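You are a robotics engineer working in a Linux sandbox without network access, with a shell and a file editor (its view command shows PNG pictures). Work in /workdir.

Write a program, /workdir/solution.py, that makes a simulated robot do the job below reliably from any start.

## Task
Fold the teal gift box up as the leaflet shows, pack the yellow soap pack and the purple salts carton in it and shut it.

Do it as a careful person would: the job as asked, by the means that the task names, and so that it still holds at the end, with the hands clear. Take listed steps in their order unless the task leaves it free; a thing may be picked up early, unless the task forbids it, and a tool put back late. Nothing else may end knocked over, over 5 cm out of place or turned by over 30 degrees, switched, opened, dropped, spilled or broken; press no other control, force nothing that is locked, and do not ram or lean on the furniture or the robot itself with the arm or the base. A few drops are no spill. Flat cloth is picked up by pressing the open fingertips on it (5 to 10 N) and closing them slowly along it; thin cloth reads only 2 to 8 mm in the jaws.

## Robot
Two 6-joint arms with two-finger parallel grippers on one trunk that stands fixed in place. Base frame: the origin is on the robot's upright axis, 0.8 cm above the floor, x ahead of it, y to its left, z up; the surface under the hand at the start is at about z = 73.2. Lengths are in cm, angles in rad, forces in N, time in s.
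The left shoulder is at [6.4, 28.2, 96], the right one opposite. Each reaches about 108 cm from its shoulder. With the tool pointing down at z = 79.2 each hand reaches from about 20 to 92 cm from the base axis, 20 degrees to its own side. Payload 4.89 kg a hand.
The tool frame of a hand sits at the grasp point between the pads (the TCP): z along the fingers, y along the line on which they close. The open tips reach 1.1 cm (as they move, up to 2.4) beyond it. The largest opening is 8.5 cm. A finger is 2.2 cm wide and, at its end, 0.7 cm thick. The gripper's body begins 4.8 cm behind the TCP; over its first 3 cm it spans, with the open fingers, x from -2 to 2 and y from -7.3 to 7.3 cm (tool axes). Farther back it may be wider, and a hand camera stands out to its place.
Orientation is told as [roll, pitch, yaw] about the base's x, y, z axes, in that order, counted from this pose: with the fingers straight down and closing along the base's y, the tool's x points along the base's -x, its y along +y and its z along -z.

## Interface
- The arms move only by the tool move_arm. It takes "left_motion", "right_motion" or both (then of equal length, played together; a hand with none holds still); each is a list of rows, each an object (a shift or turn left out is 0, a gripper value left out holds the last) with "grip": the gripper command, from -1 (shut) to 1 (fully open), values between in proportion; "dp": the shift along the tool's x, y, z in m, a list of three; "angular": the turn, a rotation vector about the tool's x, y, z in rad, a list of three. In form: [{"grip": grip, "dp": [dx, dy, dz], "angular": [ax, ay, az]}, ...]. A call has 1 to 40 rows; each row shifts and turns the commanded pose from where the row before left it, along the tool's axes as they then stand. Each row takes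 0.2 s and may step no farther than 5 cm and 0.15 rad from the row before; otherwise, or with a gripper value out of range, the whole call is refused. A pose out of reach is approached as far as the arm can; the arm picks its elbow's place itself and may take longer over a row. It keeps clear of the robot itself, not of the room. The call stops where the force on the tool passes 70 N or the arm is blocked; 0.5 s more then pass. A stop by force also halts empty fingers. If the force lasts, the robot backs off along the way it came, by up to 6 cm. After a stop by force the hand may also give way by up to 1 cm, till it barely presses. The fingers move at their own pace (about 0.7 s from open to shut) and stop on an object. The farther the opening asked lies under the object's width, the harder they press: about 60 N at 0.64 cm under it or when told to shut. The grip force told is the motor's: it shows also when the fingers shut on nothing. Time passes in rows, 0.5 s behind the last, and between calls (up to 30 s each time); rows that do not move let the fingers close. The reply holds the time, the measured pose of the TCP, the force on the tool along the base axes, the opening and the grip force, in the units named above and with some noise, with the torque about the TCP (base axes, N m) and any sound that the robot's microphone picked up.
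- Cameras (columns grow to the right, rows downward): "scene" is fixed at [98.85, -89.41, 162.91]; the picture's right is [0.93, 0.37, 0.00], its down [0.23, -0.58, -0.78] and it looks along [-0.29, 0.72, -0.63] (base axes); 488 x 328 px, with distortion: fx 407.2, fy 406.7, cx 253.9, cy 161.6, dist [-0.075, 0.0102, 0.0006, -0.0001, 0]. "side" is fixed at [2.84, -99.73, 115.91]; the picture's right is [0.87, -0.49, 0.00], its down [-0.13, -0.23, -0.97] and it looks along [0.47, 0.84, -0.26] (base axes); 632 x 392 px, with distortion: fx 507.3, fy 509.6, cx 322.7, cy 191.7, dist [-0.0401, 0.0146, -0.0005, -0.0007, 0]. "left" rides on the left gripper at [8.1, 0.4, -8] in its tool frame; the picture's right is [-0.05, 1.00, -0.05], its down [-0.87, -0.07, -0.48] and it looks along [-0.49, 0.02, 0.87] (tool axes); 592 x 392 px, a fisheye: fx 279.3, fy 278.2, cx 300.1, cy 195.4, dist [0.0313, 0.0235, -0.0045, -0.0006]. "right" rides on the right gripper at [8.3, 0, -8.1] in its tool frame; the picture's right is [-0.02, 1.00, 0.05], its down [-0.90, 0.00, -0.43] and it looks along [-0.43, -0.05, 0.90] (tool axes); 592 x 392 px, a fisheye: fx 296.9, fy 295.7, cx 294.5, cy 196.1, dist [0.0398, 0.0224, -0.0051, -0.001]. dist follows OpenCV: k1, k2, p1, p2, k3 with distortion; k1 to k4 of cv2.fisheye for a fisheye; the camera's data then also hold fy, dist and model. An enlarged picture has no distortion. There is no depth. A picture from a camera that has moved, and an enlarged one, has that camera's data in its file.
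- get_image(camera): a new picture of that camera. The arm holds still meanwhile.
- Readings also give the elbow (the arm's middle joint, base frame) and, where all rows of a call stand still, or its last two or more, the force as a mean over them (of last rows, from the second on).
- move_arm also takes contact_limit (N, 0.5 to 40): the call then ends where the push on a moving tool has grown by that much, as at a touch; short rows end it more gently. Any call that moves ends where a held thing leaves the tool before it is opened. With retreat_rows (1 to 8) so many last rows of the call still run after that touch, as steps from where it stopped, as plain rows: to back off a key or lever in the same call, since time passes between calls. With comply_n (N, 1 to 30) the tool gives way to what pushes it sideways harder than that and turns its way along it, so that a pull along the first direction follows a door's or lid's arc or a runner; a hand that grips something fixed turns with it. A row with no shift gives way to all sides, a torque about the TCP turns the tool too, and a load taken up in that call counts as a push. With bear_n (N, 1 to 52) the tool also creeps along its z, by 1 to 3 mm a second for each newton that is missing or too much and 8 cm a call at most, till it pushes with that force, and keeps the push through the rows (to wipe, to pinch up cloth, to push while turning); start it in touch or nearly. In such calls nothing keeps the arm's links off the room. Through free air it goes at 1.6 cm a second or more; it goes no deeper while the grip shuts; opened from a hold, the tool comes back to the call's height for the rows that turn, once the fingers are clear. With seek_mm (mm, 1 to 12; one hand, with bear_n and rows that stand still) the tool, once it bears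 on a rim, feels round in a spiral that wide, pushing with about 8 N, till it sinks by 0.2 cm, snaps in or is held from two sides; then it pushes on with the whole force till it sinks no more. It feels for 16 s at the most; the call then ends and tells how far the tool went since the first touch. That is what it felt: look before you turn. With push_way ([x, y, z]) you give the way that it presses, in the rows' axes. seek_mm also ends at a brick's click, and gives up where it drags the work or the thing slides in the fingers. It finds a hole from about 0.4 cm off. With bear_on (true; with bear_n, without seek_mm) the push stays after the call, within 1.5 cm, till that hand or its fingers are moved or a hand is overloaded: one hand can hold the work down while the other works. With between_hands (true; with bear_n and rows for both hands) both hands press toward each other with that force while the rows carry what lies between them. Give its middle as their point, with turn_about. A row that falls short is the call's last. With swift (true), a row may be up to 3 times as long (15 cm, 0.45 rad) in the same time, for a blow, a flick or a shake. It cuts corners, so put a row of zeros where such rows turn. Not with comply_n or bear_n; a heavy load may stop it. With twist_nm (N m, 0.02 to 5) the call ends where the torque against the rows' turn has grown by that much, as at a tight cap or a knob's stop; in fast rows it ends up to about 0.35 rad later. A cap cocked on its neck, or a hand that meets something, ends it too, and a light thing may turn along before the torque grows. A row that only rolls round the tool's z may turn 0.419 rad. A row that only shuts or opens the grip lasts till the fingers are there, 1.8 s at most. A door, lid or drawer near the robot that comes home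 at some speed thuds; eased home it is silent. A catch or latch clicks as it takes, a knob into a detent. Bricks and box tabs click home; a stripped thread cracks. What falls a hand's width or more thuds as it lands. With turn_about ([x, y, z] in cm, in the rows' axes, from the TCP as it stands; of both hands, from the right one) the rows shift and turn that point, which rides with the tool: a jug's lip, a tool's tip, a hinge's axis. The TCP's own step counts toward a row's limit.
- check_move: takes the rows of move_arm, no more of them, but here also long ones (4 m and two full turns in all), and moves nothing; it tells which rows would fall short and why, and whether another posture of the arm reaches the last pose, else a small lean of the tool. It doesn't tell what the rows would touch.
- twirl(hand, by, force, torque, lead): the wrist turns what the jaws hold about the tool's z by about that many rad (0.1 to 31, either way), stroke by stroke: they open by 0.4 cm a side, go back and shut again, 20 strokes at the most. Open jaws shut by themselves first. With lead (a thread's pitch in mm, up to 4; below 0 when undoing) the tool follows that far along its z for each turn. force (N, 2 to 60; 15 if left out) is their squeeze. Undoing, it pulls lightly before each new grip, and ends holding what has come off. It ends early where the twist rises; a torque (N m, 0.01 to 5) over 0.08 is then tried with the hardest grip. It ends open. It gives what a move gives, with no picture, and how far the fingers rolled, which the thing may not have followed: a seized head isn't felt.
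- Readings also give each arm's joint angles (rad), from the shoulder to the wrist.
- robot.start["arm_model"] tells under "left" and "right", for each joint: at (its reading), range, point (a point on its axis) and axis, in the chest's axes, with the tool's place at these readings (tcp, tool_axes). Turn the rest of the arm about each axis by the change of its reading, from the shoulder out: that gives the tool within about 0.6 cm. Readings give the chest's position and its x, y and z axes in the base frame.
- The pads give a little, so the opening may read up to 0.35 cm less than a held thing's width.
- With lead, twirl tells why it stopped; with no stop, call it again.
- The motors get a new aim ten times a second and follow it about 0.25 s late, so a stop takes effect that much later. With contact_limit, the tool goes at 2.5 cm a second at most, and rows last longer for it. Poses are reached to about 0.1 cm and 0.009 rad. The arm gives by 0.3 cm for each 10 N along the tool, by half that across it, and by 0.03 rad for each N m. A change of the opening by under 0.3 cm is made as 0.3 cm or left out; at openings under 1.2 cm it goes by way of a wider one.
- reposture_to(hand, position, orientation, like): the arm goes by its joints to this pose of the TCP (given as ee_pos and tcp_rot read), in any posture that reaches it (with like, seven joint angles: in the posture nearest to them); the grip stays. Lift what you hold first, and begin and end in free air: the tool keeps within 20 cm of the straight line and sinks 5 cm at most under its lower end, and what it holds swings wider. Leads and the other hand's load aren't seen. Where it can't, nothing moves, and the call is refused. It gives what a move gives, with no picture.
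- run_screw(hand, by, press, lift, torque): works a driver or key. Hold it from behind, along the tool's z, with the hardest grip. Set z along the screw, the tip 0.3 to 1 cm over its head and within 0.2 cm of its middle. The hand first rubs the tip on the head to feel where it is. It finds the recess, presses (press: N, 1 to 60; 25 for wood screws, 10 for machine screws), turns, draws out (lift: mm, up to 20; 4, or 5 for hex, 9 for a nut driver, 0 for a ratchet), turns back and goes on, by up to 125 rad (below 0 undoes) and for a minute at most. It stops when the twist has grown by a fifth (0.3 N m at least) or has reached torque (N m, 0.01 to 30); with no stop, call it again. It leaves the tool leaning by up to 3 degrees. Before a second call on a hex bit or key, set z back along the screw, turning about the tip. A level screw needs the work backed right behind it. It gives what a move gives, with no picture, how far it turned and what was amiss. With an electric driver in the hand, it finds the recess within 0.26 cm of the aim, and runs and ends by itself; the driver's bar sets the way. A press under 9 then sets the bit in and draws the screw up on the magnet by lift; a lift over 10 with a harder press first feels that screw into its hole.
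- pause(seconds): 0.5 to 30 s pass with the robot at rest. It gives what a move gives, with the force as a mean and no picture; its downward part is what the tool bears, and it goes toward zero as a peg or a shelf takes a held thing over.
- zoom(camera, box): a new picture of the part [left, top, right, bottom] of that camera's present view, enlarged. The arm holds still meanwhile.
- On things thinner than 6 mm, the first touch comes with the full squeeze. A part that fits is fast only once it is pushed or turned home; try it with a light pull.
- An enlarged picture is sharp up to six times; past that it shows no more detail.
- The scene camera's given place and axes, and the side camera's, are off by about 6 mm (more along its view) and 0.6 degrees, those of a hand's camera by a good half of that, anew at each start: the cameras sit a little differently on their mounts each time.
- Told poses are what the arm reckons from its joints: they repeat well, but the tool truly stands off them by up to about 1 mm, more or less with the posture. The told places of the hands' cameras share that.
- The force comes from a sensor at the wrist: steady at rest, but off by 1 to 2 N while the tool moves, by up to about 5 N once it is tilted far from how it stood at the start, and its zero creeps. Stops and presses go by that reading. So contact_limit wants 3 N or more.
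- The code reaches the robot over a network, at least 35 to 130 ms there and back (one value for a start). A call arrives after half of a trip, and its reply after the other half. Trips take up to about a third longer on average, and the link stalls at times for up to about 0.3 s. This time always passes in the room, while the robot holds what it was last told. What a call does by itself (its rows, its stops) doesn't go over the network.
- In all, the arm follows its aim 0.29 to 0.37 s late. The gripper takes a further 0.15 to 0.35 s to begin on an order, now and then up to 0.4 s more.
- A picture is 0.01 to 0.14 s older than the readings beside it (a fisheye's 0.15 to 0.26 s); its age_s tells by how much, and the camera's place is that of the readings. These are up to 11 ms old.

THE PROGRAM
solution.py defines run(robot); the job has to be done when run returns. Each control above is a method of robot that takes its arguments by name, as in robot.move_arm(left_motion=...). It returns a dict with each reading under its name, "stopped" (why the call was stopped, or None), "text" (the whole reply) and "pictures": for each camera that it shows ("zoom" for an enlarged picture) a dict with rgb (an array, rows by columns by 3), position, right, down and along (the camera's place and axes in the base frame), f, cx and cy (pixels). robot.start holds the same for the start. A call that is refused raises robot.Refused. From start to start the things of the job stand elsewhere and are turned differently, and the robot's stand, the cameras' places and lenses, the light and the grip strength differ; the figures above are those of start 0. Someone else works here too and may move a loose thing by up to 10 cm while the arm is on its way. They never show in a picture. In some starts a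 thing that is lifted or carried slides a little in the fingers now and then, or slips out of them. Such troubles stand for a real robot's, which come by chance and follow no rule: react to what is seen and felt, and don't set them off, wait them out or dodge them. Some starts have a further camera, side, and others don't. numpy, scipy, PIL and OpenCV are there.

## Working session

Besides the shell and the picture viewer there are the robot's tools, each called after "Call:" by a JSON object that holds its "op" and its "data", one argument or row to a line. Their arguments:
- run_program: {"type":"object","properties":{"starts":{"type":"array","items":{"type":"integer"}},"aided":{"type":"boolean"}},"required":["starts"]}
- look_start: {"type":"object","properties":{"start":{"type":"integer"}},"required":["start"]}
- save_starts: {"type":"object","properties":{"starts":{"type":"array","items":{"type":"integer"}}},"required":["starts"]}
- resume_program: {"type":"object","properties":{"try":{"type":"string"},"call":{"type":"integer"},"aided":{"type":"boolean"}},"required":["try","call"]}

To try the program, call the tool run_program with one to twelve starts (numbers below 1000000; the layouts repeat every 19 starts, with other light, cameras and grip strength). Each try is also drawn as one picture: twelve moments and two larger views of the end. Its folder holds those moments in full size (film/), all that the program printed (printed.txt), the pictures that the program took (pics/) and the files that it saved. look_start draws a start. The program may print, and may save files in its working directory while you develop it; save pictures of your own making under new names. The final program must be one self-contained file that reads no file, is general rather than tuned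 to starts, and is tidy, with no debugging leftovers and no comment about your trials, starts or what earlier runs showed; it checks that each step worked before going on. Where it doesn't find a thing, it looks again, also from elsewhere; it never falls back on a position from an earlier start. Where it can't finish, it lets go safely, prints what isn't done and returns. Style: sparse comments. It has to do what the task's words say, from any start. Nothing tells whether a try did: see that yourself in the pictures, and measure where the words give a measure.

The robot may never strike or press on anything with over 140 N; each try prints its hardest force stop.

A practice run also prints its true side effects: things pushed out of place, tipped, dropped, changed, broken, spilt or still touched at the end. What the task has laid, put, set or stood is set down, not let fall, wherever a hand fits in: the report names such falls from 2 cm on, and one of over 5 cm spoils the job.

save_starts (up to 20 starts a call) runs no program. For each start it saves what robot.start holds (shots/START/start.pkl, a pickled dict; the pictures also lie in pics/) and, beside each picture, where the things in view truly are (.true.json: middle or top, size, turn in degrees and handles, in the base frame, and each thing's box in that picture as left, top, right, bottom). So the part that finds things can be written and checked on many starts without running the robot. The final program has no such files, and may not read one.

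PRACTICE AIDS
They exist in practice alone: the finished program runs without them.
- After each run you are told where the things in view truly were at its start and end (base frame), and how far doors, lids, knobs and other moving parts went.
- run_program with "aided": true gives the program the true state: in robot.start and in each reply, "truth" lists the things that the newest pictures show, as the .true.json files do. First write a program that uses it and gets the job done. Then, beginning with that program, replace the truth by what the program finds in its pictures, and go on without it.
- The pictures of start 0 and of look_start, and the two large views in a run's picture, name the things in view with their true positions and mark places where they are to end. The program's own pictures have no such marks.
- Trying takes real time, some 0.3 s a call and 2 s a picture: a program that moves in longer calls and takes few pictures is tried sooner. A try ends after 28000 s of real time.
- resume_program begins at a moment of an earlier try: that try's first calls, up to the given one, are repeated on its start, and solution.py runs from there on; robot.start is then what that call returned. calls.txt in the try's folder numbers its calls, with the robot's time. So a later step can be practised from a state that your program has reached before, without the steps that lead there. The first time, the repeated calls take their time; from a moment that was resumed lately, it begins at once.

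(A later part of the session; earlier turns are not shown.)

Call:
{"op": "run_program", "data": {
  "starts": [4,41,14,16,17,18,0,21],
  "aided": true
}}

```text
start 4: the program ran to its end; ended at 595 s after 280 calls; force stops 0; side effects: none; picture: runs/046_start4/film.png
truly, at the start (base frame, cm): teal gift box middle [64.8, 5.5, 73.5], turned 156.0 degrees; yellow soap pack middle [65.4, 36.7, 74.3], turned 93.0 degrees; teal gift box inside top [64.8, 5.3, 73.7], turned 156.0 degrees; purple salts carton middle [62.3, -34.4, 74.3], turned -117.0 degrees; teal gift box left lid wing middle [64.6, -16.7, 73.5], turned to 0.0 degrees (shut 90.0, open 0.0); teal gift box lid middle [56.7, -12.9, 73.5], turned to 0.0 degrees (shut 90.0, open 0.0); teal gift box left back ear middle [69.7, -7.8, 73.5], turned to 0.0 degrees (shut 90.0, open 0.0); teal gift box lid flap middle [53.0, -21.5, 73.5], turned to 0.0 degrees (shut 90.0, open 0.0); teal gift box back wall middle [60.7, -4.0, 73.5], turned to -0.0 degrees (shut 90.0, open 0.0); teal gift box right lid wing middle [48.6, -9.7, 73.5], turned to 0.0 degrees (shut 90.0, open 0.0); teal gift box inner wall middle [71.4, 20.4, 73.5], turned to 0.0 degrees (shut 90.0, open 0.0); towel middle [90.7, 41.6, 75.9], its own corners [[90.3, 32.3, 73.7], [96.8, 40.4, 73.7], [97.0, 52.2, 73.7], [84.6, 34.4, 76.6]], 20% lying open; teal gift box wall top middle [70.2, 17.7, 73.5], turned to -0.0 degrees (shut 90.0, open 0.0); teal gift box left side middle [73.8, 1.5, 73.5], turned to -0.0 degrees (shut 90.0, open 0.0); teal gift box right front ear middle [60.0, 18.8, 73.5], turned to -0.0 degrees (shut 90.0, open 0.0); teal gift box right back ear middle [51.7, 0.1, 73.5], turned to 0.0 degrees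 (shut 90.0, open 0.0)
truly, at the end (base frame, cm): teal gift box middle [58.8, 8.4, 73.5], turned -178.0 degrees; yellow soap pack middle [58.7, 11.2, 74.6], turned -179.0 degrees; teal gift box inside top [58.8, 8.3, 73.7], turned -178.0 degrees; purple salts carton middle [58.7, 5.8, 74.6], turned -178.0 degrees; teal gift box wall top middle [58.6, 15.8, 78.8], turned to 87.3 degrees (shut 90.0, open 0.0); teal gift box right back ear middle [54.7, 1.0, 76.2], turned to 89.6 degrees (shut 90.0, open 0.0); teal gift box right front ear middle [54.4, 15.7, 76.2], turned to 89.6 degrees (shut 90.0, open 0.0); teal gift box back wall middle [59.0, 0.8, 76.2], turned to 89.8 degrees (shut 90.0, open 0.0); teal gift box front wall middle [58.6, 16.1, 76.2], turned to 89.5 degrees (shut 90.0, open 0.0); teal gift box inner wall middle [58.6, 15.4, 76.2], turned to 91.9 degrees (shut 90.0, open 0.0); teal gift box right lid wing middle [52.3, 8.0, 76.5], turned to 95.9 degrees (shut 90.0, open 0.0); teal gift box lid flap middle [58.6, 15.0, 76.0], turned to 87.3 degrees (shut 90.0, open 0.0); teal gift box right side middle [51.6, 8.2, 76.2], turned to 89.6 degrees (shut 90.0, open 0.0); teal gift box lid middle [58.8, 7.9, 78.5], turned to 92.8 degrees (shut 90.0, open 0.0); teal gift box left back ear middle [63.2, 1.2, 76.2], turned to 89.6 degrees (shut 90.0, open 0.0); teal gift box left front ear middle [62.8, 15.9, 76.2], turned to 89.6 degrees (shut 90.0, open 0.0)
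truly, parts that move: teal gift box left lid wing turns from 90 (shut) to 0 (open) degrees: 0 at the start, 0 to 161.7 on the way, 95.7 at the end; teal gift box lid turns from 90 (shut) to 0 (open) degrees: 0 at the start, -1.3 to 92.8 on the way, 92.8 at the end; teal gift box left back ear turns from 90 (shut) to 0 (open) degrees: 0 at the start, -69.8 to 149.7 on the way, 89.6 at the end; teal gift box lid flap turns from 90 (shut) to 0 (open) degrees: 0 at the start, 0 to 109.8 on the way, 87.3 at the end; teal gift box back wall turns from 90 (shut) to 0 (open) degrees: -0 at the start, -1.3 to 90.5 on the way, 89.8 at the end; teal gift box right lid wing turns from 90 (shut) to 0 (open) degrees: 0 at the start, 0 to 161.6 on the way, 95.9 at the end; teal gift box inner wall turns from 90 (shut) to 0 (open) degrees: 0 at the start, 0 to 134.6 on the way, 91.9 at the end; teal gift box wall top turns from 90 (shut) to 0 (open) degrees: -0 at the start, -0 to 88.5 on the way, 87.3 at the end
The box is folded, packed and shut.

start 41: the program ran to its end; ended at 550 s after 258 calls; force stops 0; side effects: none; picture: runs/046_start41/film.png
truly, at the start (base frame, cm): teal gift box middle [71.0, 6.3, 74.8], turned 103.0 degrees; yellow soap pack middle [70.9, 31.7, 75.6], turned -39.0 degrees; teal gift box inside top [70.8, 6.3, 75.0], turned 103.0 degrees; purple salts carton middle [66.5, -38.4, 75.6], turned -56.0 degrees; teal gift box right back ear middle [58.8, 13.6, 74.8], turned to 0.0 degrees (shut 90.0, open 0.0); teal gift box right side middle [68.8, 15.9, 74.8], turned to -0.0 degrees (shut 90.0, open 0.0); teal gift box right lid wing middle [49.1, 10.3, 74.8], turned to 0.0 degrees (shut 90.0, open 0.0); teal gift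 box left lid wing middle [53.0, -6.7, 74.8], turned to 0.0 degrees (shut 90.0, open 0.0); teal gift box left back ear middle [63.1, -5.5, 74.8], turned to 0.0 degrees (shut 90.0, open 0.0); teal gift box right front ear middle [78.8, 18.2, 74.8], turned to -0.0 degrees (shut 90.0, open 0.0); teal gift box back wall middle [60.9, 4.0, 74.8], turned to -0.0 degrees (shut 90.0, open 0.0); teal gift box lid middle [51.3, 1.8, 74.8], turned to 0.0 degrees (shut 90.0, open 0.0); teal gift box left side middle [73.1, -3.2, 74.8], turned to -0.0 degrees (shut 90.0, open 0.0); teal gift box front wall middle [81.0, 8.6, 74.8], turned to -0.0 degrees (shut 90.0, open 0.0); teal gift box lid flap middle [42.2, -0.2, 74.8], turned to 0.0 degrees (shut 90.0, open 0.0)
truly, at the end (base frame, cm): teal gift box middle [59.4, 9.4, 74.8], turned -179.0 degrees; yellow soap pack middle [59.2, 11.8, 75.9], turned 1.0 degrees; teal gift box inside top [59.4, 9.2, 75.0], turned -179.0 degrees; purple salts carton middle [59.5, 6.2, 75.9], turned 1.0 degrees; teal gift box wall top middle [59.3, 16.7, 80.1], turned to 87.2 degrees (shut 90.0, open 0.0); teal gift box right front ear middle [55.0, 16.6, 77.5], turned to 89.6 degrees (shut 90.0, open 0.0); teal gift box right back ear middle [55.3, 1.9, 77.5], turned to 89.5 degrees (shut 90.0, open 0.0); teal gift box front wall middle [59.2, 17.1, 77.5], turned to 89.5 degrees (shut 90.0, open 0.0); teal gift box inner wall middle [59.3, 16.3, 77.5], turned to 92.0 degrees (shut 90.0, open 0.0); teal gift box back wall middle [59.6, 1.6, 77.5], turned to 87.8 degrees (shut 90.0, open 0.0); teal gift box lid flap middle [59.3, 15.9, 77.3], turned to 84.9 degrees (shut 90.0, open 0.0); teal gift box right lid wing middle [52.8, 8.8, 77.8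], turned to 93.1 degrees (shut 90.0, open 0.0); teal gift box right side middle [52.3, 9.2, 77.5], turned to 89.7 degrees (shut 90.0, open 0.0); teal gift box lid middle [59.4, 8.7, 79.8], turned to 94.8 degrees (shut 90.0, open 0.0); teal gift box left front ear middle [63.5, 16.8, 77.5], turned to 89.6 degrees (shut 90.0, open 0.0); teal gift box left back ear middle [63.8, 2.1, 77.5], turned to 89.5 degrees (shut 90.0, open 0.0)
truly, parts that move: teal gift box right back ear turns from 90 (shut) to 0 (open) degrees: 0 at the start, -69.4 to 149.9 on the way, 89.5 at the end; teal gift box right side turns from 90 (shut) to 0 (open) degrees: -0 at the start, -0 to 158.1 on the way, 89.7 at the end; teal gift box right lid wing turns from 90 (shut) to 0 (open) degrees: 0 at the start, 0 to 157.9 on the way, 93.1 at the end; teal gift box left lid wing turns from 90 (shut) to 0 (open) degrees: 0 at the start, 0 to 161.7 on the way, 95.2 at the end; teal gift box left back ear turns from 90 (shut) to 0 (open) degrees: 0 at the start, -70.5 to 149.3 on the way, 89.5 at the end; teal gift box right front ear turns from 90 (shut) to 0 (open) degrees: -0 at the start, -69.5 to 151.2 on the way, 89.6 at the end; teal gift box back wall turns from 90 (shut) to 0 (open) degrees: -0 at the start, -0.7 to 90.5 on the way, 87.8 at the end; teal gift box lid turns from 90 (shut) to 0 (open) degrees: 0 at the start, -0.6 to 94.8 on the way, 94.8 at the end
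The box is folded, packed and shut.

start 14: the program ran to its end; ended at 564 s after 261 calls; force stops 0; side effects: none; picture: runs/046_start14/film.png
truly, at the start (base frame, cm): teal gift box middle [69.7, 3.9, 74.6], turned 49.0 degrees; yellow soap pack middle [70.4, -29.0, 75.4], turned 150.0 degrees; teal gift box inside top [69.6, 4.0, 74.7], turned 49.0 degrees; purple salts carton middle [71.3, 39.5, 75.4], turned -20.0 degrees; teal gift box right lid wing middle [59.8, 23.8, 74.6], turned to 0.0 degrees (shut 90.0, open 0.0); teal gift box left side middle [63.3, -3.6, 74.6], turned to -0.0 degrees (shut 90.0, open 0.0); teal gift box right back ear middle [68.3, 18.0, 74.6], turned to 0.0 degrees (shut 90.0, open 0.0); teal gift box left front ear middle [71.1, -10.2, 74.6], turned to -0.0 degrees (shut 90.0, open 0.0); teal gift box left back ear middle [55.5, 3.1, 74.6], turned to 0.0 degrees (shut 90.0, open 0.0); teal gift box lid middle [54.4, 17.0, 74.6], turned to 0.0 degrees (shut 90.0, open 0.0); teal gift box back wall middle [61.9, 10.6, 74.6], turned to -0.0 degrees (shut 90.0, open 0.0); teal gift box lid flap middle [47.3, 23.0, 74.6], turned to 0.0 degrees (shut 90.0, open 0.0); teal gift box right side middle [76.1, 11.4, 74.6], turned to -0.0 degrees (shut 90.0, open 0.0); teal gift box front wall middle [77.6, -2.8, 74.6], turned to -0.0 degrees (shut 90.0, open 0.0); teal gift box left lid wing middle [48.5, 10.6, 74.6], turned to 0.0 degrees (shut 90.0, open 0.0); towel middle [87.5, 48.1, 77.0], its own corners [[88.1, 38.8, 74.7], [93.7, 47.6, 74.7], [92.8, 59.4, 74.7], [82.2, 40.4, 77.7]], 20% lying open
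truly, at the end (base frame, cm): teal gift box middle [61.0, -28.8, 74.6], turned 3.0 degrees; yellow soap pack middle [61.0, -31.0, 75.7], turned -177.0 degrees; teal gift box inside top [60.9, -28.7, 74.7], turned 3.0 degrees; purple salts carton middle [60.6, -25.2, 75.7], turned 3.0 degrees; teal gift box left lid wing middle [53.7, -15.2, 85.3], turned to 94.7 degrees (shut 90.0, open 0.0); teal gift box lid flap middle [60.0, -10.3, 92.2], turned to 50.3 degrees (shut 90.0, open 0.0); teal gift box lid middle [60.2, -13.3, 84.0], turned to 19.4 degrees (shut 90.0, open 0.0); teal gift box left back ear middle [56.3, -21.6, 77.3], turned to 86.9 degrees (shut 90.0, open 0.0); teal gift box left side middle [53.8, -29.2, 77.2], turned to 89.2 degrees (shut 90.0, open 0.0); teal gift box right lid wing middle [66.7, -14.6, 85.3], turned to 95.6 degrees (shut 90.0, open 0.0); teal gift box back wall middle [60.5, -19.1, 76.2], turned to 39.0 degrees (shut 90.0, open 0.0); teal gift box wall top middle [61.3, -36.2, 79.9], turned to 88.3 degrees (shut 90.0, open 0.0); teal gift box left front ear middle [57.1, -36.4, 77.3], turned to 89.6 degrees (shut 90.0, open 0.0); teal gift box right back ear middle [64.8, -21.2, 77.3], turned to 87.5 degrees (shut 90.0, open 0.0); teal gift box inner wall middle [61.3, -35.8, 77.3], turned to 90.9 degrees (shut 90.0, open 0.0); teal gift box front wall middle [61.3, -36.5, 77.2], turned to 89.5 degrees (shut 90.0, open 0.0)
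truly, parts that move: teal gift box right lid wing turns from 90 (shut) to 0 (open) degrees: 0 at the start, 0 to 161.3 on the way, 95.6 at the end; teal gift box left side turns from 90 (shut) to 0 (open) degrees: -0 at the start, -0 to 157.7 on the way, 89.2 at the end; teal gift box right back ear turns from 90 (shut) to 0 (open) degrees: 0 at the start, -69.6 to 149.4 on the way, 87.5 at the end; teal gift box left front ear turns from 90 (shut) to 0 (open) degrees: -0 at the start, -67.8 to 152.4 on the way, 89.6 at the end; teal gift box left back ear turns from 90 (shut) to 0 (open) degrees: 0 at the start, -67.8 to 149.2 on the way, 86.9 at the end; teal gift box lid turns from 90 (shut) to 0 (open) degrees: 0 at the start, -0.3 to 47.6 on the way, 19.4 at the end; teal gift box back wall turns from 90 (shut) to 0 (open) degrees: -0 at the start, -1 to 90.5 on the way, 39 at the end; teal gift box lid flap turns from 90 (shut) to 0 (open) degrees: 0 at the start, 0 to 96.2 on the way, 50.3 at the end
The box is folded, packed and shut.

start 16: the program ran to its end; ended at 590 s after 289 calls; force stops 0; side effects: none; picture: runs/046_start16/film.png
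truly, at the start (base frame, cm): teal gift box middle [77.0, 4.2, 74.9], turned 45.0 degrees; yellow soap pack middle [65.2, -36.9, 75.8], turned -35.0 degrees; teal gift box inside top [76.9, 4.3, 75.1], turned 45.0 degrees; purple salts carton middle [70.3, 34.0, 75.7], turned 163.0 degrees; teal gift box right lid wing middle [68.8, 24.8, 74.9], turned to 0.0 degrees (shut 90.0, open 0.0); teal gift box lid flap middle [56.3, 25.1, 74.9], turned to 0.0 degrees (shut 90.0, open 0.0); teal gift box lid middle [62.8, 18.5, 74.9], turned to 0.0 degrees (shut 90.0, open 0.0); teal gift box right back ear middle [76.8, 18.4, 74.9], turned to 0.0 degrees (shut 90.0, open 0.0); teal gift box back wall middle [69.7, 11.5, 74.9], turned to -0.0 degrees (shut 90.0, open 0.0); teal gift box left front ear middle [77.3, -10.0, 74.9], turned to -0.0 degrees (shut 90.0, open 0.0); teal gift box left lid wing middle [56.4, 12.5, 74.9], turned to 0.0 degrees (shut 90.0, open 0.0); teal gift box left side middle [70.0, -2.7, 74.9], turned to -0.0 degrees (shut 90.0, open 0.0); teal gift box left back ear middle [62.8, 4.5, 74.9], turned to 0.0 degrees (shut 90.0, open 0.0); teal gift box right side middle [84.0, 11.1, 74.9], turned to -0.0 degrees (shut 90.0, open 0.0); towel middle [96.3, 43.1, 77.4], its own corners [[95.9, 33.9, 75.1], [102.4, 41.9, 75.1], [102.8, 53.7, 75.1], [90.2, 36.0, 78.1]], 20% lying open
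truly, at the end (base frame, cm): teal gift box middle [58.9, -8.4, 74.9], turned -1.0 degrees; yellow soap pack middle [58.7, -11.2, 76.1], turned -1.0 degrees; teal gift box inside top [58.9, -8.2, 75.1], turned -1.0 degrees; purple salts carton middle [58.9, -5.8, 76.0], turned 179.0 degrees; teal gift box wall top middle [58.7, -15.8, 80.2], turned to 89.9 degrees (shut 90.0, open 0.0); teal gift box left back ear middle [54.8, -1.0, 77.6], turned to 89.6 degrees (shut 90.0, open 0.0); teal gift box left front ear middle [54.5, -15.6, 77.6], turned to 89.6 degrees (shut 90.0, open 0.0); teal gift box back wall middle [59.0, -0.7, 77.6], turned to 89.1 degrees (shut 90.0, open 0.0); teal gift box front wall middle [58.7, -16.1, 77.6], turned to 89.5 degrees (shut 90.0, open 0.0); teal gift box inner wall middle [58.7, -15.4, 77.6], turned to 89.3 degrees (shut 90.0, open 0.0); teal gift box left lid wing middle [52.4, -7.9, 77.9], turned to 95.5 degrees (shut 90.0, open 0.0); teal gift box lid flap middle [58.7, -15.0, 77.4], turned to 86.4 degrees (shut 90.0, open 0.0); teal gift box left side middle [51.7, -8.2, 77.6], turned to 89.6 degrees (shut 90.0, open 0.0); teal gift box lid middle [58.9, -7.8, 79.9], turned to 93.6 degrees (shut 90.0, open 0.0); teal gift box right back ear middle [63.3, -1.2, 77.6], turned to 89.6 degrees (shut 90.0, open 0.0); teal gift box right front ear middle [62.9, -15.8, 77.6], turned to 89.6 degrees (shut 90.0, open 0.0)
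truly, parts that move: teal gift box right lid wing turns from 90 (shut) to 0 (open) degrees: 0 at the start, 0 to 162.8 on the way, 96.4 at the end; teal gift box lid flap turns from 90 (shut) to 0 (open) degrees: 0 at the start, 0 to 105.8 on the way, 86.4 at the end; teal gift box lid turns from 90 (shut) to 0 (open) degrees: 0 at the start, -0.4 to 93.6 on the way, 93.6 at the end; teal gift box right back ear turns from 90 (shut) to 0 (open) degrees: 0 at the start, -70.1 to 149.4 on the way, 89.6 at the end; teal gift box back wall turns from 90 (shut) to 0 (open) degrees: -0 at the start, -1.5 to 90.5 on the way, 89.1 at the end; teal gift box left front ear turns from 90 (shut) to 0 (open) degrees: -0 at the start, -69.8 to 149.4 on the way, 89.6 at the end; teal gift box left lid wing turns from 90 (shut) to 0 (open) degrees: 0 at the start, 0 to 161.1 on the way, 95.5 at the end; teal gift box left side turns from 90 (shut) to 0 (open) degrees: -0 at the start, -0 to 158.2 on the way, 89.6 at the end
The box is folded, packed and shut.

start 17: the program ran to its end; ended at 890 s after 362 calls; force stops 0; side effects: none; picture: runs/046_start17/film.png
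truly, at the start (base frame, cm): teal gift box middle [65.7, 1.5, 74.5], turned 0.0 degrees; yellow soap pack middle [55.1, 37.6, 75.3], turned -71.0 degrees; teal gift box inside top [65.7, 1.7, 74.7], turned 0.0 degrees; purple salts carton middle [57.9, -28.4, 75.3], turned -80.0 degrees; teal gift box left lid wing middle [56.9, 21.9, 74.5], turned to 0.0 degrees (shut 90.0, open 0.0); teal gift box lid middle [65.6, 21.6, 74.5], turned to 0.0 degrees (shut 90.0, open 0.0); teal gift box lid flap middle [65.6, 30.9, 74.5], turned to 0.0 degrees (shut 90.0, open 0.0); teal gift box left back ear middle [55.9, 11.7, 74.5], turned to 0.0 degrees (shut 90.0, open 0.0); teal gift box back wall middle [65.7, 11.8, 74.5], turned to -0.0 degrees (shut 90.0, open 0.0); teal gift box left front ear middle [56.0, -8.8, 74.5], turned to -0.0 degrees (shut 90.0, open 0.0); teal gift box right lid wing middle [74.3, 22.0, 74.5], turned to 0.0 degrees (shut 90.0, open 0.0); teal gift box inner wall middle [65.8, -14.8, 74.5], turned to 0.0 degrees (shut 90.0, open 0.0); teal gift box wall top middle [65.8, -11.8, 74.5], turned to -0.0 degrees (shut 90.0, open 0.0); teal gift box front wall middle [65.8, -8.8, 74.5], turned to -0.0 degrees (shut 90.0, open 0.0); teal gift box right back ear middle [75.5, 11.8, 74.5], turned to 0.0 degrees (shut 90.0, open 0.0); teal gift box left side middle [55.9, 1.4, 74.5], turned to -0.0 degrees (shut 90.0, open 0.0)
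truly, at the end (base frame, cm): teal gift box middle [51.7, -7.7, 74.5], turned -4.0 degrees; yellow soap pack middle [51.6, -10.2, 75.6], turned -4.0 degrees; teal gift box inside top [51.7, -7.6, 74.7], turned -4.0 degrees; purple salts carton middle [52.0, -4.5, 75.6], turned -4.0 degrees; teal gift box lid flap middle [52.1, -2.7, 94.0], turned to 18.7 degrees (shut 90.0, open 0.0); teal gift box left lid wing middle [45.6, -0.7, 85.2], turned to 93.3 degrees (shut 90.0, open 0.0); teal gift box lid middle [52.4, 0.9, 85.5], turned to 56.2 degrees (shut 90.0, open 0.0); teal gift box wall top middle [51.2, -15.1, 79.9], turned to 89.1 degrees (shut 90.0, open 0.0); teal gift box left front ear middle [46.9, -14.7, 77.2], turned to 89.6 degrees (shut 90.0, open 0.0); teal gift box left back ear middle [48.0, 0.0, 77.2], turned to 87.3 degrees (shut 90.0, open 0.0); teal gift box right lid wing middle [58.7, -1.6, 85.2], turned to 94.1 degrees (shut 90.0, open 0.0); teal gift box front wall middle [51.1, -15.4, 77.2], turned to 89.5 degrees (shut 90.0, open 0.0); teal gift box inner wall middle [51.2, -14.7, 77.2], turned to 90.2 degrees (shut 90.0, open 0.0); teal gift box back wall middle [52.4, 1.5, 76.7], turned to 52.4 degrees (shut 90.0, open 0.0); teal gift box left side middle [44.5, -7.2, 77.2], turned to 89.2 degrees (shut 90.0, open 0.0); teal gift box right front ear middle [55.4, -15.4, 77.2], turned to 89.6 degrees (shut 90.0, open 0.0)
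truly, parts that move: teal gift box left lid wing turns from 90 (shut) to 0 (open) degrees: 0 at the start, 0 to 160 on the way, 93.3 at the end; teal gift box lid turns from 90 (shut) to 0 (open) degrees: 0 at the start, -1 to 91.2 on the way, 56.2 at the end; teal gift box lid flap turns from 90 (shut) to 0 (open) degrees: 0 at the start, 0 to 102.8 on the way, 18.7 at the end; teal gift box left back ear turns from 90 (shut) to 0 (open) degrees: 0 at the start, -68 to 149.2 on the way, 87.3 at the end; teal gift box back wall turns from 90 (shut) to 0 (open) degrees: -0 at the start, -1.3 to 90.5 on the way, 52.4 at the end; teal gift box left front ear turns from 90 (shut) to 0 (open) degrees: -0 at the start, -68.1 to 150.1 on the way, 89.6 at the end; teal gift box right lid wing turns from 90 (shut) to 0 (open) degrees: 0 at the start, 0 to 161.4 on the way, 94.1 at the end; teal gift box inner wall turns from 90 (shut) to 0 (open) degrees: 0 at the start, 0 to 127.7 on the way, 90.2 at the end
Stopped: could not shut the lid. Not done: shut the lid.

start 18: the program ran to its end; ended at 584 s after 263 calls; force stops 0; side effects: gift salts broken; picture: runs/046_start18/film.png
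truly, at the start (base frame, cm): teal gift box middle [49.8, 6.8, 74.4], turned 162.0 degrees; yellow soap pack middle [48.9, -29.3, 75.2], turned -82.0 degrees; teal gift box inside top [49.7, 6.6, 74.6], turned 162.0 degrees; purple salts carton middle [51.2, 44.6, 75.2], turned -91.0 degrees; teal gift box left back ear middle [56.0, -6.0, 74.4], turned to 0.0 degrees (shut 90.0, open 0.0); teal gift box left lid wing middle [51.9, -15.4, 74.4], turned to 0.0 degrees (shut 90.0, open 0.0); teal gift box back wall middle [46.6, -3.1, 74.4], turned to -0.0 degrees (shut 90.0, open 0.0); teal gift box lid middle [43.7, -12.4, 74.4], turned to 0.0 degrees (shut 90.0, open 0.0); teal gift box left side middle [59.1, 3.8, 74.4], turned to -0.0 degrees (shut 90.0, open 0.0); teal gift box lid flap middle [40.9, -21.3, 74.4], turned to 0.0 degrees (shut 90.0, open 0.0); teal gift box right lid wing middle [35.3, -10.1, 74.4], turned to 0.0 degrees (shut 90.0, open 0.0); teal gift box right back ear middle [37.3, -0.1, 74.4], turned to 0.0 degrees (shut 90.0, open 0.0); towel middle [71.1, 52.9, 76.9], its own corners [[72.2, 43.6, 74.6], [77.3, 52.7, 74.6], [75.6, 64.4, 74.6], [66.3, 44.8, 77.6]], 20% lying open; teal gift box inner wall middle [54.7, 22.3, 74.4], turned to 0.0 degrees (shut 90.0, open 0.0); teal gift box left front ear middle [62.2, 13.6, 74.4], turned to -0.0 degrees (shut 90.0, open 0.0); teal gift box right side middle [40.4, 9.7, 74.4], turned to -0.0 degrees (shut 90.0, open 0.0)
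truly, at the end (base frame, cm): teal gift box middle [49.8, 14.8, 74.4], turned -179.0 degrees; yellow soap pack middle [49.7, 17.6, 75.5], turned 2.0 degrees; teal gift box inside top [49.9, 14.6, 74.6], turned -179.0 degrees; purple salts carton middle [49.8, 12.3, 75.5], turned -179.0 degrees; teal gift box wall top middle [49.7, 22.2, 79.8], turned to 87.5 degrees (shut 90.0, open 0.0); teal gift box right front ear middle [45.4, 22.0, 77.1], turned to 89.6 degrees (shut 90.0, open 0.0); teal gift box right back ear middle [45.8, 7.4, 77.1], turned to 89.6 degrees (shut 90.0, open 0.0); teal gift box front wall middle [49.6, 22.5, 77.1], turned to 89.5 degrees (shut 90.0, open 0.0); teal gift box back wall middle [50.0, 7.1, 77.1], turned to 89.4 degrees (shut 90.0, open 0.0); teal gift box inner wall middle [49.7, 21.8, 77.1], turned to 91.7 degrees (shut 90.0, open 0.0); teal gift box lid flap middle [49.7, 21.4, 76.9], turned to 86.8 degrees (shut 90.0, open 0.0); teal gift box right lid wing middle [43.3, 14.3, 77.4], turned to 95.4 degrees (shut 90.0, open 0.0); teal gift box right side middle [42.7, 14.6, 77.1], turned to 89.6 degrees (shut 90.0, open 0.0); teal gift box lid middle [49.9, 14.3, 79.4], turned to 93.3 degrees (shut 90.0, open 0.0); teal gift box left front ear middle [53.9, 22.3, 77.1], turned to 89.6 degrees (shut 90.0, open 0.0); teal gift box left back ear middle [54.3, 7.6, 77.1], turned to 89.6 degrees (shut 90.0, open 0.0)
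truly, parts that move: teal gift box left back ear turns from 90 (shut) to 0 (open) degrees: 0 at the start, -71.2 to 148.9 on the way, 89.6 at the end; teal gift box left lid wing turns from 90 (shut) to 0 (open) degrees: 0 at the start, 0 to 161.9 on the way, 96.1 at the end; teal gift box back wall turns from 90 (shut) to 0 (open) degrees: -0 at the start, -1.3 to 90.5 on the way, 89.4 at the end; teal gift box lid turns from 90 (shut) to 0 (open) degrees: 0 at the start, -1 to 93.3 on the way, 93.3 at the end; teal gift box left side turns from 90 (shut) to 0 (open) degrees: -0 at the start, -0 to 158.7 on the way, 89.6 at the end; teal gift box lid flap turns from 90 (shut) to 0 (open) degrees: 0 at the start, 0 to 108.9 on the way, 86.8 at the end; teal gift box right lid wing turns from 90 (shut) to 0 (open) degrees: 0 at the start, 0 to 160.7 on the way, 95.4 at the end; teal gift box right back ear turns from 90 (shut) to 0 (open) degrees: 0 at the start, -68.5 to 148.9 on the way, 89.6 at the end
The box is folded, packed and shut.

start 0: the program ran to its end; ended at 549 s after 238 calls; force stops 0; side effects: none; picture: runs/046_start0/film.png
truly, at the start (base frame, cm): teal gift box middle [67.9, 8.7, 73.4], turned 107.0 degrees; yellow soap pack middle [70.0, -27.1, 74.2], turned -119.0 degrees; teal gift box inside top [67.7, 8.7, 73.5], turned 107.0 degrees; purple salts carton middle [58.9, 42.5, 74.2], turned -157.0 degrees; teal gift box left lid wing middle [51.0, -5.7, 73.4], turned to 0.0 degrees (shut 90.0, open 0.0); teal gift box left back ear middle [61.0, -3.7, 73.4], turned to 0.0 degrees (shut 90.0, open 0.0); teal gift box lid middle [48.7, 2.7, 73.4], turned to 0.0 degrees (shut 90.0, open 0.0); teal gift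 box back wall middle [58.0, 5.6, 73.4], turned to -0.0 degrees (shut 90.0, open 0.0); teal gift box right back ear middle [55.2, 15.0, 73.4], turned to 0.0 degrees (shut 90.0, open 0.0); teal gift box lid flap middle [39.8, -0.1, 73.4], turned to 0.0 degrees (shut 90.0, open 0.0); teal gift box left side middle [70.8, -0.6, 73.4], turned to -0.0 degrees (shut 90.0, open 0.0); teal gift box right side middle [64.9, 18.1, 73.4], turned to -0.0 degrees (shut 90.0, open 0.0); teal gift box right lid wing middle [45.8, 10.9, 73.4], turned to 0.0 degrees (shut 90.0, open 0.0); teal gift box right front ear middle [74.7, 21.1, 73.4], turned to -0.0 degrees (shut 90.0, open 0.0); teal gift box left front ear middle [80.6, 2.4, 73.4], turned to -0.0 degrees (shut 90.0, open 0.0); teal gift box front wall middle [77.7, 11.8, 73.4], turned to -0.0 degrees (shut 90.0, open 0.0)
truly, at the end (base frame, cm): teal gift box middle [56.0, 11.0, 73.4], turned -178.0 degrees; yellow soap pack middle [56.3, 13.4, 74.5], turned -178.0 degrees; teal gift box inside top [56.0, 10.8, 73.5], turned -178.0 degrees; purple salts carton middle [56.1, 7.7, 74.5], turned -178.0 degrees; teal gift box wall top middle [55.7, 18.3, 78.7], turned to 87.7 degrees (shut 90.0, open 0.0); teal gift box right front ear middle [51.5, 18.2, 76.0], turned to 89.6 degrees (shut 90.0, open 0.0); teal gift box right back ear middle [51.9, 3.5, 76.0], turned to 89.5 degrees (shut 90.0, open 0.0); teal gift box front wall middle [55.7, 18.6, 76.0], turned to 89.5 degrees (shut 90.0, open 0.0); teal gift box back wall middle [56.2, 3.2, 76.0], turned to 87.8 degrees (shut 90.0, open 0.0); teal gift box inner wall middle [55.7, 17.9, 76.1], turned to 91.5 degrees (shut 90.0, open 0.0); teal gift box right lid wing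 middle [49.4, 10.3, 76.3], turned to 94.3 degrees (shut 90.0, open 0.0); teal gift box lid flap middle [55.8, 17.5, 75.8], turned to 84.9 degrees (shut 90.0, open 0.0); teal gift box right side middle [48.8, 10.7, 76.0], turned to 89.7 degrees (shut 90.0, open 0.0); teal gift box lid middle [56.0, 10.3, 78.3], turned to 94.8 degrees (shut 90.0, open 0.0); teal gift box left front ear middle [60.0, 18.4, 76.0], turned to 89.6 degrees (shut 90.0, open 0.0); teal gift box left back ear middle [60.4, 3.7, 76.0], turned to 89.5 degrees (shut 90.0, open 0.0)
truly, parts that move: teal gift box left lid wing turns from 90 (shut) to 0 (open) degrees: 0 at the start, 0 to 161.1 on the way, 95.2 at the end; teal gift box left back ear turns from 90 (shut) to 0 (open) degrees: 0 at the start, -70.8 to 148.2 on the way, 89.5 at the end; teal gift box lid turns from 90 (shut) to 0 (open) degrees: 0 at the start, -0.9 to 94.9 on the way, 94.8 at the end; teal gift box back wall turns from 90 (shut) to 0 (open) degrees: -0 at the start, -0.9 to 90.5 on the way, 87.8 at the end; teal gift box right back ear turns from 90 (shut) to 0 (open) degrees: 0 at the start, -68.3 to 148.1 on the way, 89.5 at the end; teal gift box lid flap turns from 90 (shut) to 0 (open) degrees: 0 at the start, 0 to 106.5 on the way, 84.9 at the end; teal gift box left side turns from 90 (shut) to 0 (open) degrees: -0 at the start, -0 to 158.6 on the way, 89.7 at the end; teal gift box right side turns from 90 (shut) to 0 (open) degrees: -0 at the start, -0 to 157.8 on the way, 89.7 at the end
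The box is folded, packed and shut.

start 21: the program ran to its end; ended at 597 s after 283 calls; force stops 0; side effects: none; picture: runs/046_start21/film.png
truly, at the start (base frame, cm): teal gift box middle [53.4, -2.3, 74.2], turned -60.0 degrees; yellow soap pack middle [66.1, 30.7, 74.9], turned 106.0 degrees; teal gift box inside top [53.5, -2.2, 74.3], turned -60.0 degrees; purple salts carton middle [57.3, -25.9, 75.0], turned 4.0 degrees; teal gift box left lid wing middle [66.7, 15.5, 74.2], turned to 0.0 degrees (shut 90.0, open 0.0); teal gift box left back ear middle [57.3, 11.3, 74.2], turned to 0.0 degrees (shut 90.0, open 0.0); teal gift box lid middle [70.8, 7.8, 74.2], turned to 0.0 degrees (shut 90.0, open 0.0); teal gift box lid flap middle [78.9, 12.5, 74.2], turned to 0.0 degrees (shut 90.0, open 0.0); teal gift box back wall middle [62.3, 2.9, 74.2], turned to -0.0 degrees (shut 90.0, open 0.0); teal gift box left side middle [48.5, 6.2, 74.2], turned to -0.0 degrees (shut 90.0, open 0.0); teal gift box right front ear middle [49.4, -16.0, 74.2], turned to -0.0 degrees (shut 90.0, open 0.0); teal gift box right side middle [58.3, -10.8, 74.2], turned to -0.0 degrees (shut 90.0, open 0.0); teal gift box front wall middle [44.5, -7.5, 74.2], turned to -0.0 degrees (shut 90.0, open 0.0); towel middle [84.8, 44.9, 76.6], its own corners [[84.8, 35.6, 74.3], [91.0, 43.9, 74.3], [90.8, 55.7, 74.3], [79.0, 37.5, 77.3]], 20% lying open; teal gift box wall top middle [41.9, -9.0, 74.2], turned to -0.0 degrees (shut 90.0, open 0.0); teal gift box right lid wing middle [75.5, 0.4, 74.2], turned to 0.0 degrees (shut 90.0, open 0.0)
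truly, at the end (base frame, cm): teal gift box middle [56.2, -6.3, 74.2], turned -2.0 degrees; yellow soap pack middle [55.9, -9.0, 75.2], turned 178.0 degrees; teal gift box inside top [56.2, -6.2, 74.3], turned -2.0 degrees; purple salts carton middle [56.0, -3.5, 75.3], turned -2.0 degrees; teal gift box wall top middle [55.9, -13.7, 79.5], turned to 89.1 degrees (shut 90.0, open 0.0); teal gift box left back ear middle [52.1, 1.1, 76.9], turned to 89.5 degrees (shut 90.0, open 0.0); teal gift box left front ear middle [51.7, -13.6, 76.9], turned to 89.6 degrees (shut 90.0, open 0.0); teal gift box back wall middle [56.4, 1.4, 76.9], turned to 87.8 degrees (shut 90.0, open 0.0); teal gift box left lid wing middle [49.7, -5.7, 77.1], turned to 95.5 degrees (shut 90.0, open 0.0); teal gift box front wall middle [55.9, -14.0, 76.9], turned to 89.5 degrees (shut 90.0, open 0.0); teal gift box inner wall middle [55.9, -13.3, 76.9], turned to 90.1 degrees (shut 90.0, open 0.0); teal gift box left side middle [49.0, -6.1, 76.9], turned to 89.7 degrees (shut 90.0, open 0.0); teal gift box lid middle [56.2, -5.6, 79.2], turned to 94.8 degrees (shut 90.0, open 0.0); teal gift box lid flap middle [56.0, -12.9, 76.6], turned to 84.9 degrees (shut 90.0, open 0.0); teal gift box right back ear middle [60.6, 0.9, 76.9], turned to 89.5 degrees (shut 90.0, open 0.0); teal gift box right front ear middle [60.2, -13.8, 76.9], turned to 89.6 degrees (shut 90.0, open 0.0)
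truly, parts that move: teal gift box left lid wing turns from 90 (shut) to 0 (open) degrees: 0 at the start, 0 to 162 on the way, 95.5 at the end; teal gift box left back ear turns from 90 (shut) to 0 (open) degrees: 0 at the start, -72.2 to 150.4 on the way, 89.5 at the end; teal gift box lid turns from 90 (shut) to 0 (open) degrees: 0 at the start, -2.4 to 94.8 on the way, 94.8 at the end; teal gift box lid flap turns from 90 (shut) to 0 (open) degrees: 0 at the start, 0 to 100 on the way, 84.9 at the end; teal gift box back wall turns from 90 (shut) to 0 (open) degrees: -0 at the start, -1.3 to 90.5 on the way, 87.8 at the end; teal gift box left side turns from 90 (shut) to 0 (open) degrees: -0 at the start, -0 to 159 on the way, 89.7 at the end; teal gift box right front ear turns from 90 (shut) to 0 (open) degrees: -0 at the start, -72.3 to 148 on the way, 89.6 at the end; teal gift box right side turns from 90 (shut) to 0 (open) degrees: -0 at the start, -0 to 159 on the way, 89.7 at the end
The box is folded, packed and shut.
```

```bash
cd /workdir; tail -32 runs/046_start14/log.txt | cut -c1-190
```

```text
226 carry t=476 soap=59.9,-11.0,75.7,-177 salts=59.6,-5.4,78.0,3 w=4.93/26
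227 pack_second t=477 salts=59.6,-5.4,76.3,3 w=4.93/26
228 pack_second t=479 salts=59.6,-5.4,75.7,3 w=5.39/0
229 pack_second t=480 w=5.39/0
231 settle t=484
  == measure 0.96 n=233 err [ 0.13 -0.15] -0.2 F=90/90 fl=45/50 Rs=90/89 Rw=97/96 Rbe=86/88 Ls=90/89 Lw=96/95 Lbe=86/87
234 travel t=489 rF=6,2,-1
235 settle t=490 rF=6,2,-1
237 hold t=491 F=89 box=59.9,-8.5,3 soap=59.9,-11.1,75.7,-177 salts=59.6,-5.5,75.7,3 rF=4,3,13
238 travel t=494 F=90 w=3.48/0
239 lift_lid t=496 w=3.48/0
240 lift_lid t=497 Lw=97 w=0.29/52
241 lift_lid t=500 lid=3 box=59.9,-8.6,3 TILT1 soap=60.0,-11.2,75.8,-177 TILT1 salts=59.6,-5.6,75.8,4 TILT1 lF=-0,4,-2 w=0.29/53
242 lift_lid t=504 box=59.9,-8.6,3 soap=60.0,-11.2,75.8,-177 salts=59.6,-5.6,75.8,4 lF=-0,4,-3 rF=6,0,10
243 lift_lid t=506 lid=0 box=59.9,-8.5,3 soap=60.0,-11.1,75.7,-177 salts=59.6,-5.4,75.7,4 w=0.29/52
244 lift_lid t=507 Lw=95 w=2.99/0
245 lift_lid t=509 w=2.99/0
246 travel t=511 B=23
247 swing_lid t=519 Lbe=90 Rbe=90 B=88 lid=6 soap=60.0,-11.0,75.7,-177 lF=2,2,3
248 swing_lid t=521 B=90 lid=48 box=59.9,-8.6,3 soap=60.0,-11.1,75.7,-177 salts=59.6,-5.5,75.7,4 lF=0,4,2
249 tuck t=523 Lbe=87 Rbe=88 B=56 lid=25 box=60.5,-17.6,3 soap=60.6,-19.9,75.7,-177 salts=60.1,-14.2,75.7,3
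250 tuck t=525 lid=22 fl=51 box=60.7,-23.6,3 soap=60.8,-25.8,75.7,-178 salts=60.4,-20.1,75.7,3
251 tuck t=527 B=48
252 tuck t=535 B=44 lid=21 fl=50 box=60.9,-27.1,3 soap=60.9,-29.3,75.7,-177 salts=60.5,-23.5,75.7,3
253 tuck t=537 rF=4,1,-1
254 tuck t=540 B=39 lid=20 box=61.0,-28.8,3 soap=61.0,-31.0,75.7,-177 salts=60.6,-25.2,75.7,3
255 tuck t=550 rF=4,1,-1
256 tuck t=553 lid=19
258 check t=563
259 settle t=564
  == shut n=261 err [ 1.08 15.75] 11.8 F=90/90 B=120/39 lid=62/19 fl=90/50 Rs=90/89 Rw=97/96 Rbe=86/88 Ls=90/89 Lw=96/95 Lbe=86/87
PRINT The box is folded, packed and shut.
```

```bash
cd /workdir && grep -n "lift_lid" runs/046_start17/log.txt | head -1; awk '/lift_lid/{f=1} f' runs/046_start17/log.txt | head -62 | cut -c1-170; grep -B6 -m1 lift_lid runs/046_start17/log.txt | cut -c1-190
```

```text
195:258 lift_lid t=521 w=3.48/0
258 lift_lid t=521 w=3.48/0
259 lift_lid t=522 Lw=97 w=0.27/42
260 lift_lid t=525 F=89 lid=2 Lw=96 box=51.0,-6.4,-1 TILT1 soap=51.1,-9.0,75.7,-1 TILT1 salts=51.1,-3.3,75.8,-1 TILT1 lF=-2,2,-2 w=0.27/41
261 lift_lid t=530 Lbe=88 box=51.0,-6.5,-1 soap=51.1,-9.0,75.7,-1 salts=51.1,-3.4,75.7,-1 rF=-0,2,14
262 lift_lid t=531 Lbe=87 F=90 lid=-1 Lw=97 box=51.1,-6.6,-1 soap=51.1,-9.1,75.6,-1 salts=51.1,-3.5,75.6,-1 lF=1,-3,-2 w=0.27/42
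263 lift_lid t=533 Lw=95 w=3.0/0
264 lift_lid t=534 w=3.0/0
265 travel t=536 B=24
266 swing_lid t=544 Lbe=89 Rbe=89 B=87 lid=6
267 swing_lid t=546 Lbe=90 Rbe=90 B=90 lid=46 lF=0,2,3
268 tuck t=548 lid=47
269 tuck t=549 lid=64
270 tuck t=551
271 tuck t=560 F=89 lid=60 fl=103 box=51.1,-7.1,-2 soap=51.2,-9.6,75.6,-2 salts=51.2,-3.9,75.6,-2 lF=-4,10,33
272 tuck t=562 Lbe=89 Rbe=89 F=90 B=87 lid=84 fl=41 salts=51.3,-3.9,75.6,-2
273 tuck t=564 B=88 lid=90 Lw=94 Rw=95 fl=16 lF=-2,-0,17
274 tuck t=575 lid=91 fl=3 box=51.2,-7.1,-2 lF=-2,-1,16
275 tuck t=578 B=87 lid=80 fl=21
276 travel t=581 Lbe=87 B=52 lid=56
277 check t=587
278 settle t=588
283 settle t=595 Rbe=87
285 hold t=597 rF=-7,1,31
287 swing_creased_lid t=608 Lbe=89 Rbe=89 B=83 lid=63
288 tuck t=610 box=51.2,-7.2,-2 salts=51.3,-4.0,75.6,-2
289 tuck t=611 B=85 lid=72
290 tuck t=613 lid=71
291 tuck t=622 Lbe=90 Rbe=90 F=89 B=90 lid=58 fl=87 soap=51.2,-9.7,75.6,-2 lF=-8,13,43 rF=3,-8,-7
292 tuck t=624 Lbe=89 Rbe=89 F=90 B=87 lid=85 fl=18 soap=51.2,-9.7,75.6,-3 salts=51.4,-4.0,75.6,-2
293 tuck t=626 F=89 B=88 lid=91 fl=3 lF=-5,3,16
294 tuck t=642 F=90 box=51.3,-7.2,-3 soap=51.3,-9.7,75.6,-3 lF=-4,1,16
295 tuck t=645 B=87 lid=82 fl=18
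296 travel t=648 Lbe=87 B=52 lid=56
297 check t=654
298 settle t=656
303 settle t=662
305 hold t=664 Rbe=87 rF=-7,0,31
307 swing_creased_lid t=675 Lbe=89 Rbe=89 B=83 lid=63
308 tuck t=677 box=51.3,-7.4,-3 soap=51.3,-9.8,75.6,-3 salts=51.5,-4.2,75.6,-3
309 tuck t=678 B=85 lid=72
310 tuck t=680 fl=20
311 tuck t=689 Lbe=90 Rbe=90 F=89 B=90 lid=58 fl=90 box=51.4,-7.5,-3 soap=51.3,-9.9,75.6,-3 salts=51.6,-4.3,75.6,-3 lF=-8,15,42 rF=2,-7,-5
312 tuck t=691 Lbe=89 Rbe=89 F=90 B=87 lid=86 Rw=94 fl=19
313 tuck t=694 B=88 lid=91 fl=2 lF=-3,1,18
314 tuck t=714 soap=51.4,-9.9,75.6,-4 lF=-3,1,18
315 tuck t=717 lid=82 fl=19
316 travel t=720 Lbe=87 B=52 lid=56
317 check t=727
318 settle t=728
322 travel t=733 Rbe=87
323 settle t=734
325 hold t=736 soap=51.4,-9.9,75.6,-3 rF=-6,0,31
327 swing_creased_lid t=747 Lbe=89 Rbe=89 B=83 lid=63
328 tuck t=749 soap=51.4,-10.0,75.6,-3
329 tuck t=751 B=85 lid=72
330 tuck t=752 fl=22
331 tuck t=761 Lbe=90 Rbe=90 F=89 B=90 lid=58 fl=91 box=51.5,-7.6,-3 soap=51.5,-10.1,75.6,-4 salts=51.7,-4.4,75.6,-3 lF=-8,14,43 rF=1,-6,-5
332 tuck t=764 Lbe=89 Rbe=89 F=90 B=87 lid=86 fl=18 box=51.5,-7.6,-4
333 tuck t=766 B=88 lid=91 fl=2 lF=-3,1,18
334 tuck t=792 box=51.6,-7.6,-4 salts=51.8,-4.4,75.6,-4 lF=-3,1,18
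335 tuck t=794 Lbe=90 Rbe=90 lid=82 fl=18
336 travel t=798 Lbe=87 B=52 lid=56 fl=19
248 pack_second t=507 w=5.49/0
250 settle t=510
  == measure 0.95 n=252 err [ 0.08 -0.01] 0.1 F=90/90 fl=46/49 Rs=90/89 Rw=117/96 Rbe=85/87 Ls=90/89 Lw=96/95 Lbe=86/87
254 settle t=515
256 hold t=516 rF=-3,0,15
257 travel t=519 w=3.48/0
258 lift_lid t=521 w=3.48/0
```

```bash
cd /workdir && grep -E "pick|squeeze|carry|set_down|overhang|pack_|PRINT|salts" runs/046_start18/log.txt | cut -c1-200
```

```text
1 travel t=3 box=49.8,6.8,162 soap=48.9,-29.3,75.2,-82 salts=51.2,44.6,75.2,-91
20 pick t=28 w=7.33/0
21 pick t=30 w=7.33/0
22 squeeze t=31 w=5.25/0
23 squeeze t=33 w=4.97/2
24 squeeze t=36 w=4.73/7
25 squeeze t=38 w=4.47/13 !! heard: crack
  == overhang [0.   0.03 0.  ]
28 carry t=43 salts=51.4,46.0,76.4,-180 w=4.47/13
29 carry t=44 salts=51.4,46.0,76.2,-180 w=4.47/13
30 set_down t=46 salts=51.4,46.0,75.3,-180 w=4.47/13 !! stopped in row 4 (left hand): the force on the tool changed by as much as was asked; the commanded pose now lies on the row's line, as far along
31 set_down t=47 salts=51.4,46.0,75.2,-180 w=5.72/0
178 pick t=412 w=7.23/0
179 pick t=414 w=7.23/0
180 squeeze t=416 w=5.12/0
181 squeeze t=417 w=4.99/18
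  == overhang [-0.01  0.07  0.  ]
184 carry t=421 soap=49.0,-29.3,82.4,-82 w=4.99/18
185 carry t=425 soap=49.7,14.9,82.4,1 w=4.99/18
  == overhang [ 0.01  0.   -0.  ]
188 carry t=429 soap=49.7,14.9,76.6,1 w=4.99/18
189 set_down t=431 soap=49.7,14.9,75.5,1 w=4.99/18
190 set_down t=432 w=5.72/0
191 pack_first t=434 w=5.72/0
208 pick t=465 w=7.12/0
209 pick t=466 w=7.12/0
210 squeeze t=468 w=5.04/0
211 squeeze t=469 w=4.73/0
212 squeeze t=471 w=4.52/4
213 squeeze t=472 w=4.37/21
  == overhang [0.06 0.   0.  ]
216 carry t=476 salts=51.4,46.0,82.3,-180 w=4.37/20
217 carry t=480 salts=49.6,15.9,82.3,-179 TILT1 w=4.37/21
218 settle t=481 salts=49.6,15.9,82.4,-179 TILT1
  == overhang [ 0.04  0.   -0.  ]
220 carry t=483 salts=49.6,15.9,78.4,-179 TILT1 w=4.37/20
221 set_down t=485 salts=49.6,15.9,77.4,-179 w=4.37/21
222 set_down t=487 w=5.59/0
223 pack_second t=488 w=5.59/0
224 squeeze t=489 w=5.12/0
225 squeeze t=491 w=4.81/0
226 squeeze t=492 w=4.45/3
227 squeeze t=495 w=4.37/19
228 carry t=497 salts=49.7,12.2,77.7,-179 w=4.37/18
229 pack_second t=498 salts=49.7,12.2,76.0,-179 w=4.37/19
230 pack_second t=500 soap=49.6,17.5,75.5,2 salts=49.7,12.2,75.5,-179 w=5.33/0
231 pack_second t=501 w=5.33/0
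243 lift_lid t=520 Rbe=88 Rw=96 box=49.8,14.5,-179 TILT1 soap=49.6,17.4,75.6,2 TILT1 salts=49.7,12.1,75.6,-179 TILT1 w=0.29/62
244 lift_lid t=525 box=49.8,14.5,-179 soap=49.6,17.4,75.5,2 salts=49.7,12.1,75.6,-179 lF=-2,2,12 rF=2,-2,-1
245 lift_lid t=527 Rbe=87 I=92 lid=-1 Rw=97 box=49.8,14.6,-179 soap=49.7,17.5,75.5,2 salts=49.7,12.2,75.5,-179 w=0.29/62
252 tuck t=544 lid=66 box=49.8,14.7,-179 soap=49.6,17.6,75.5,2 salts=49.7,12.3,75.5,-179
257 tuck t=570 B=89 salts=49.8,12.3,75.5,-179 rF=-2,-0,14
PRINT The box is folded, packed and shut.
```

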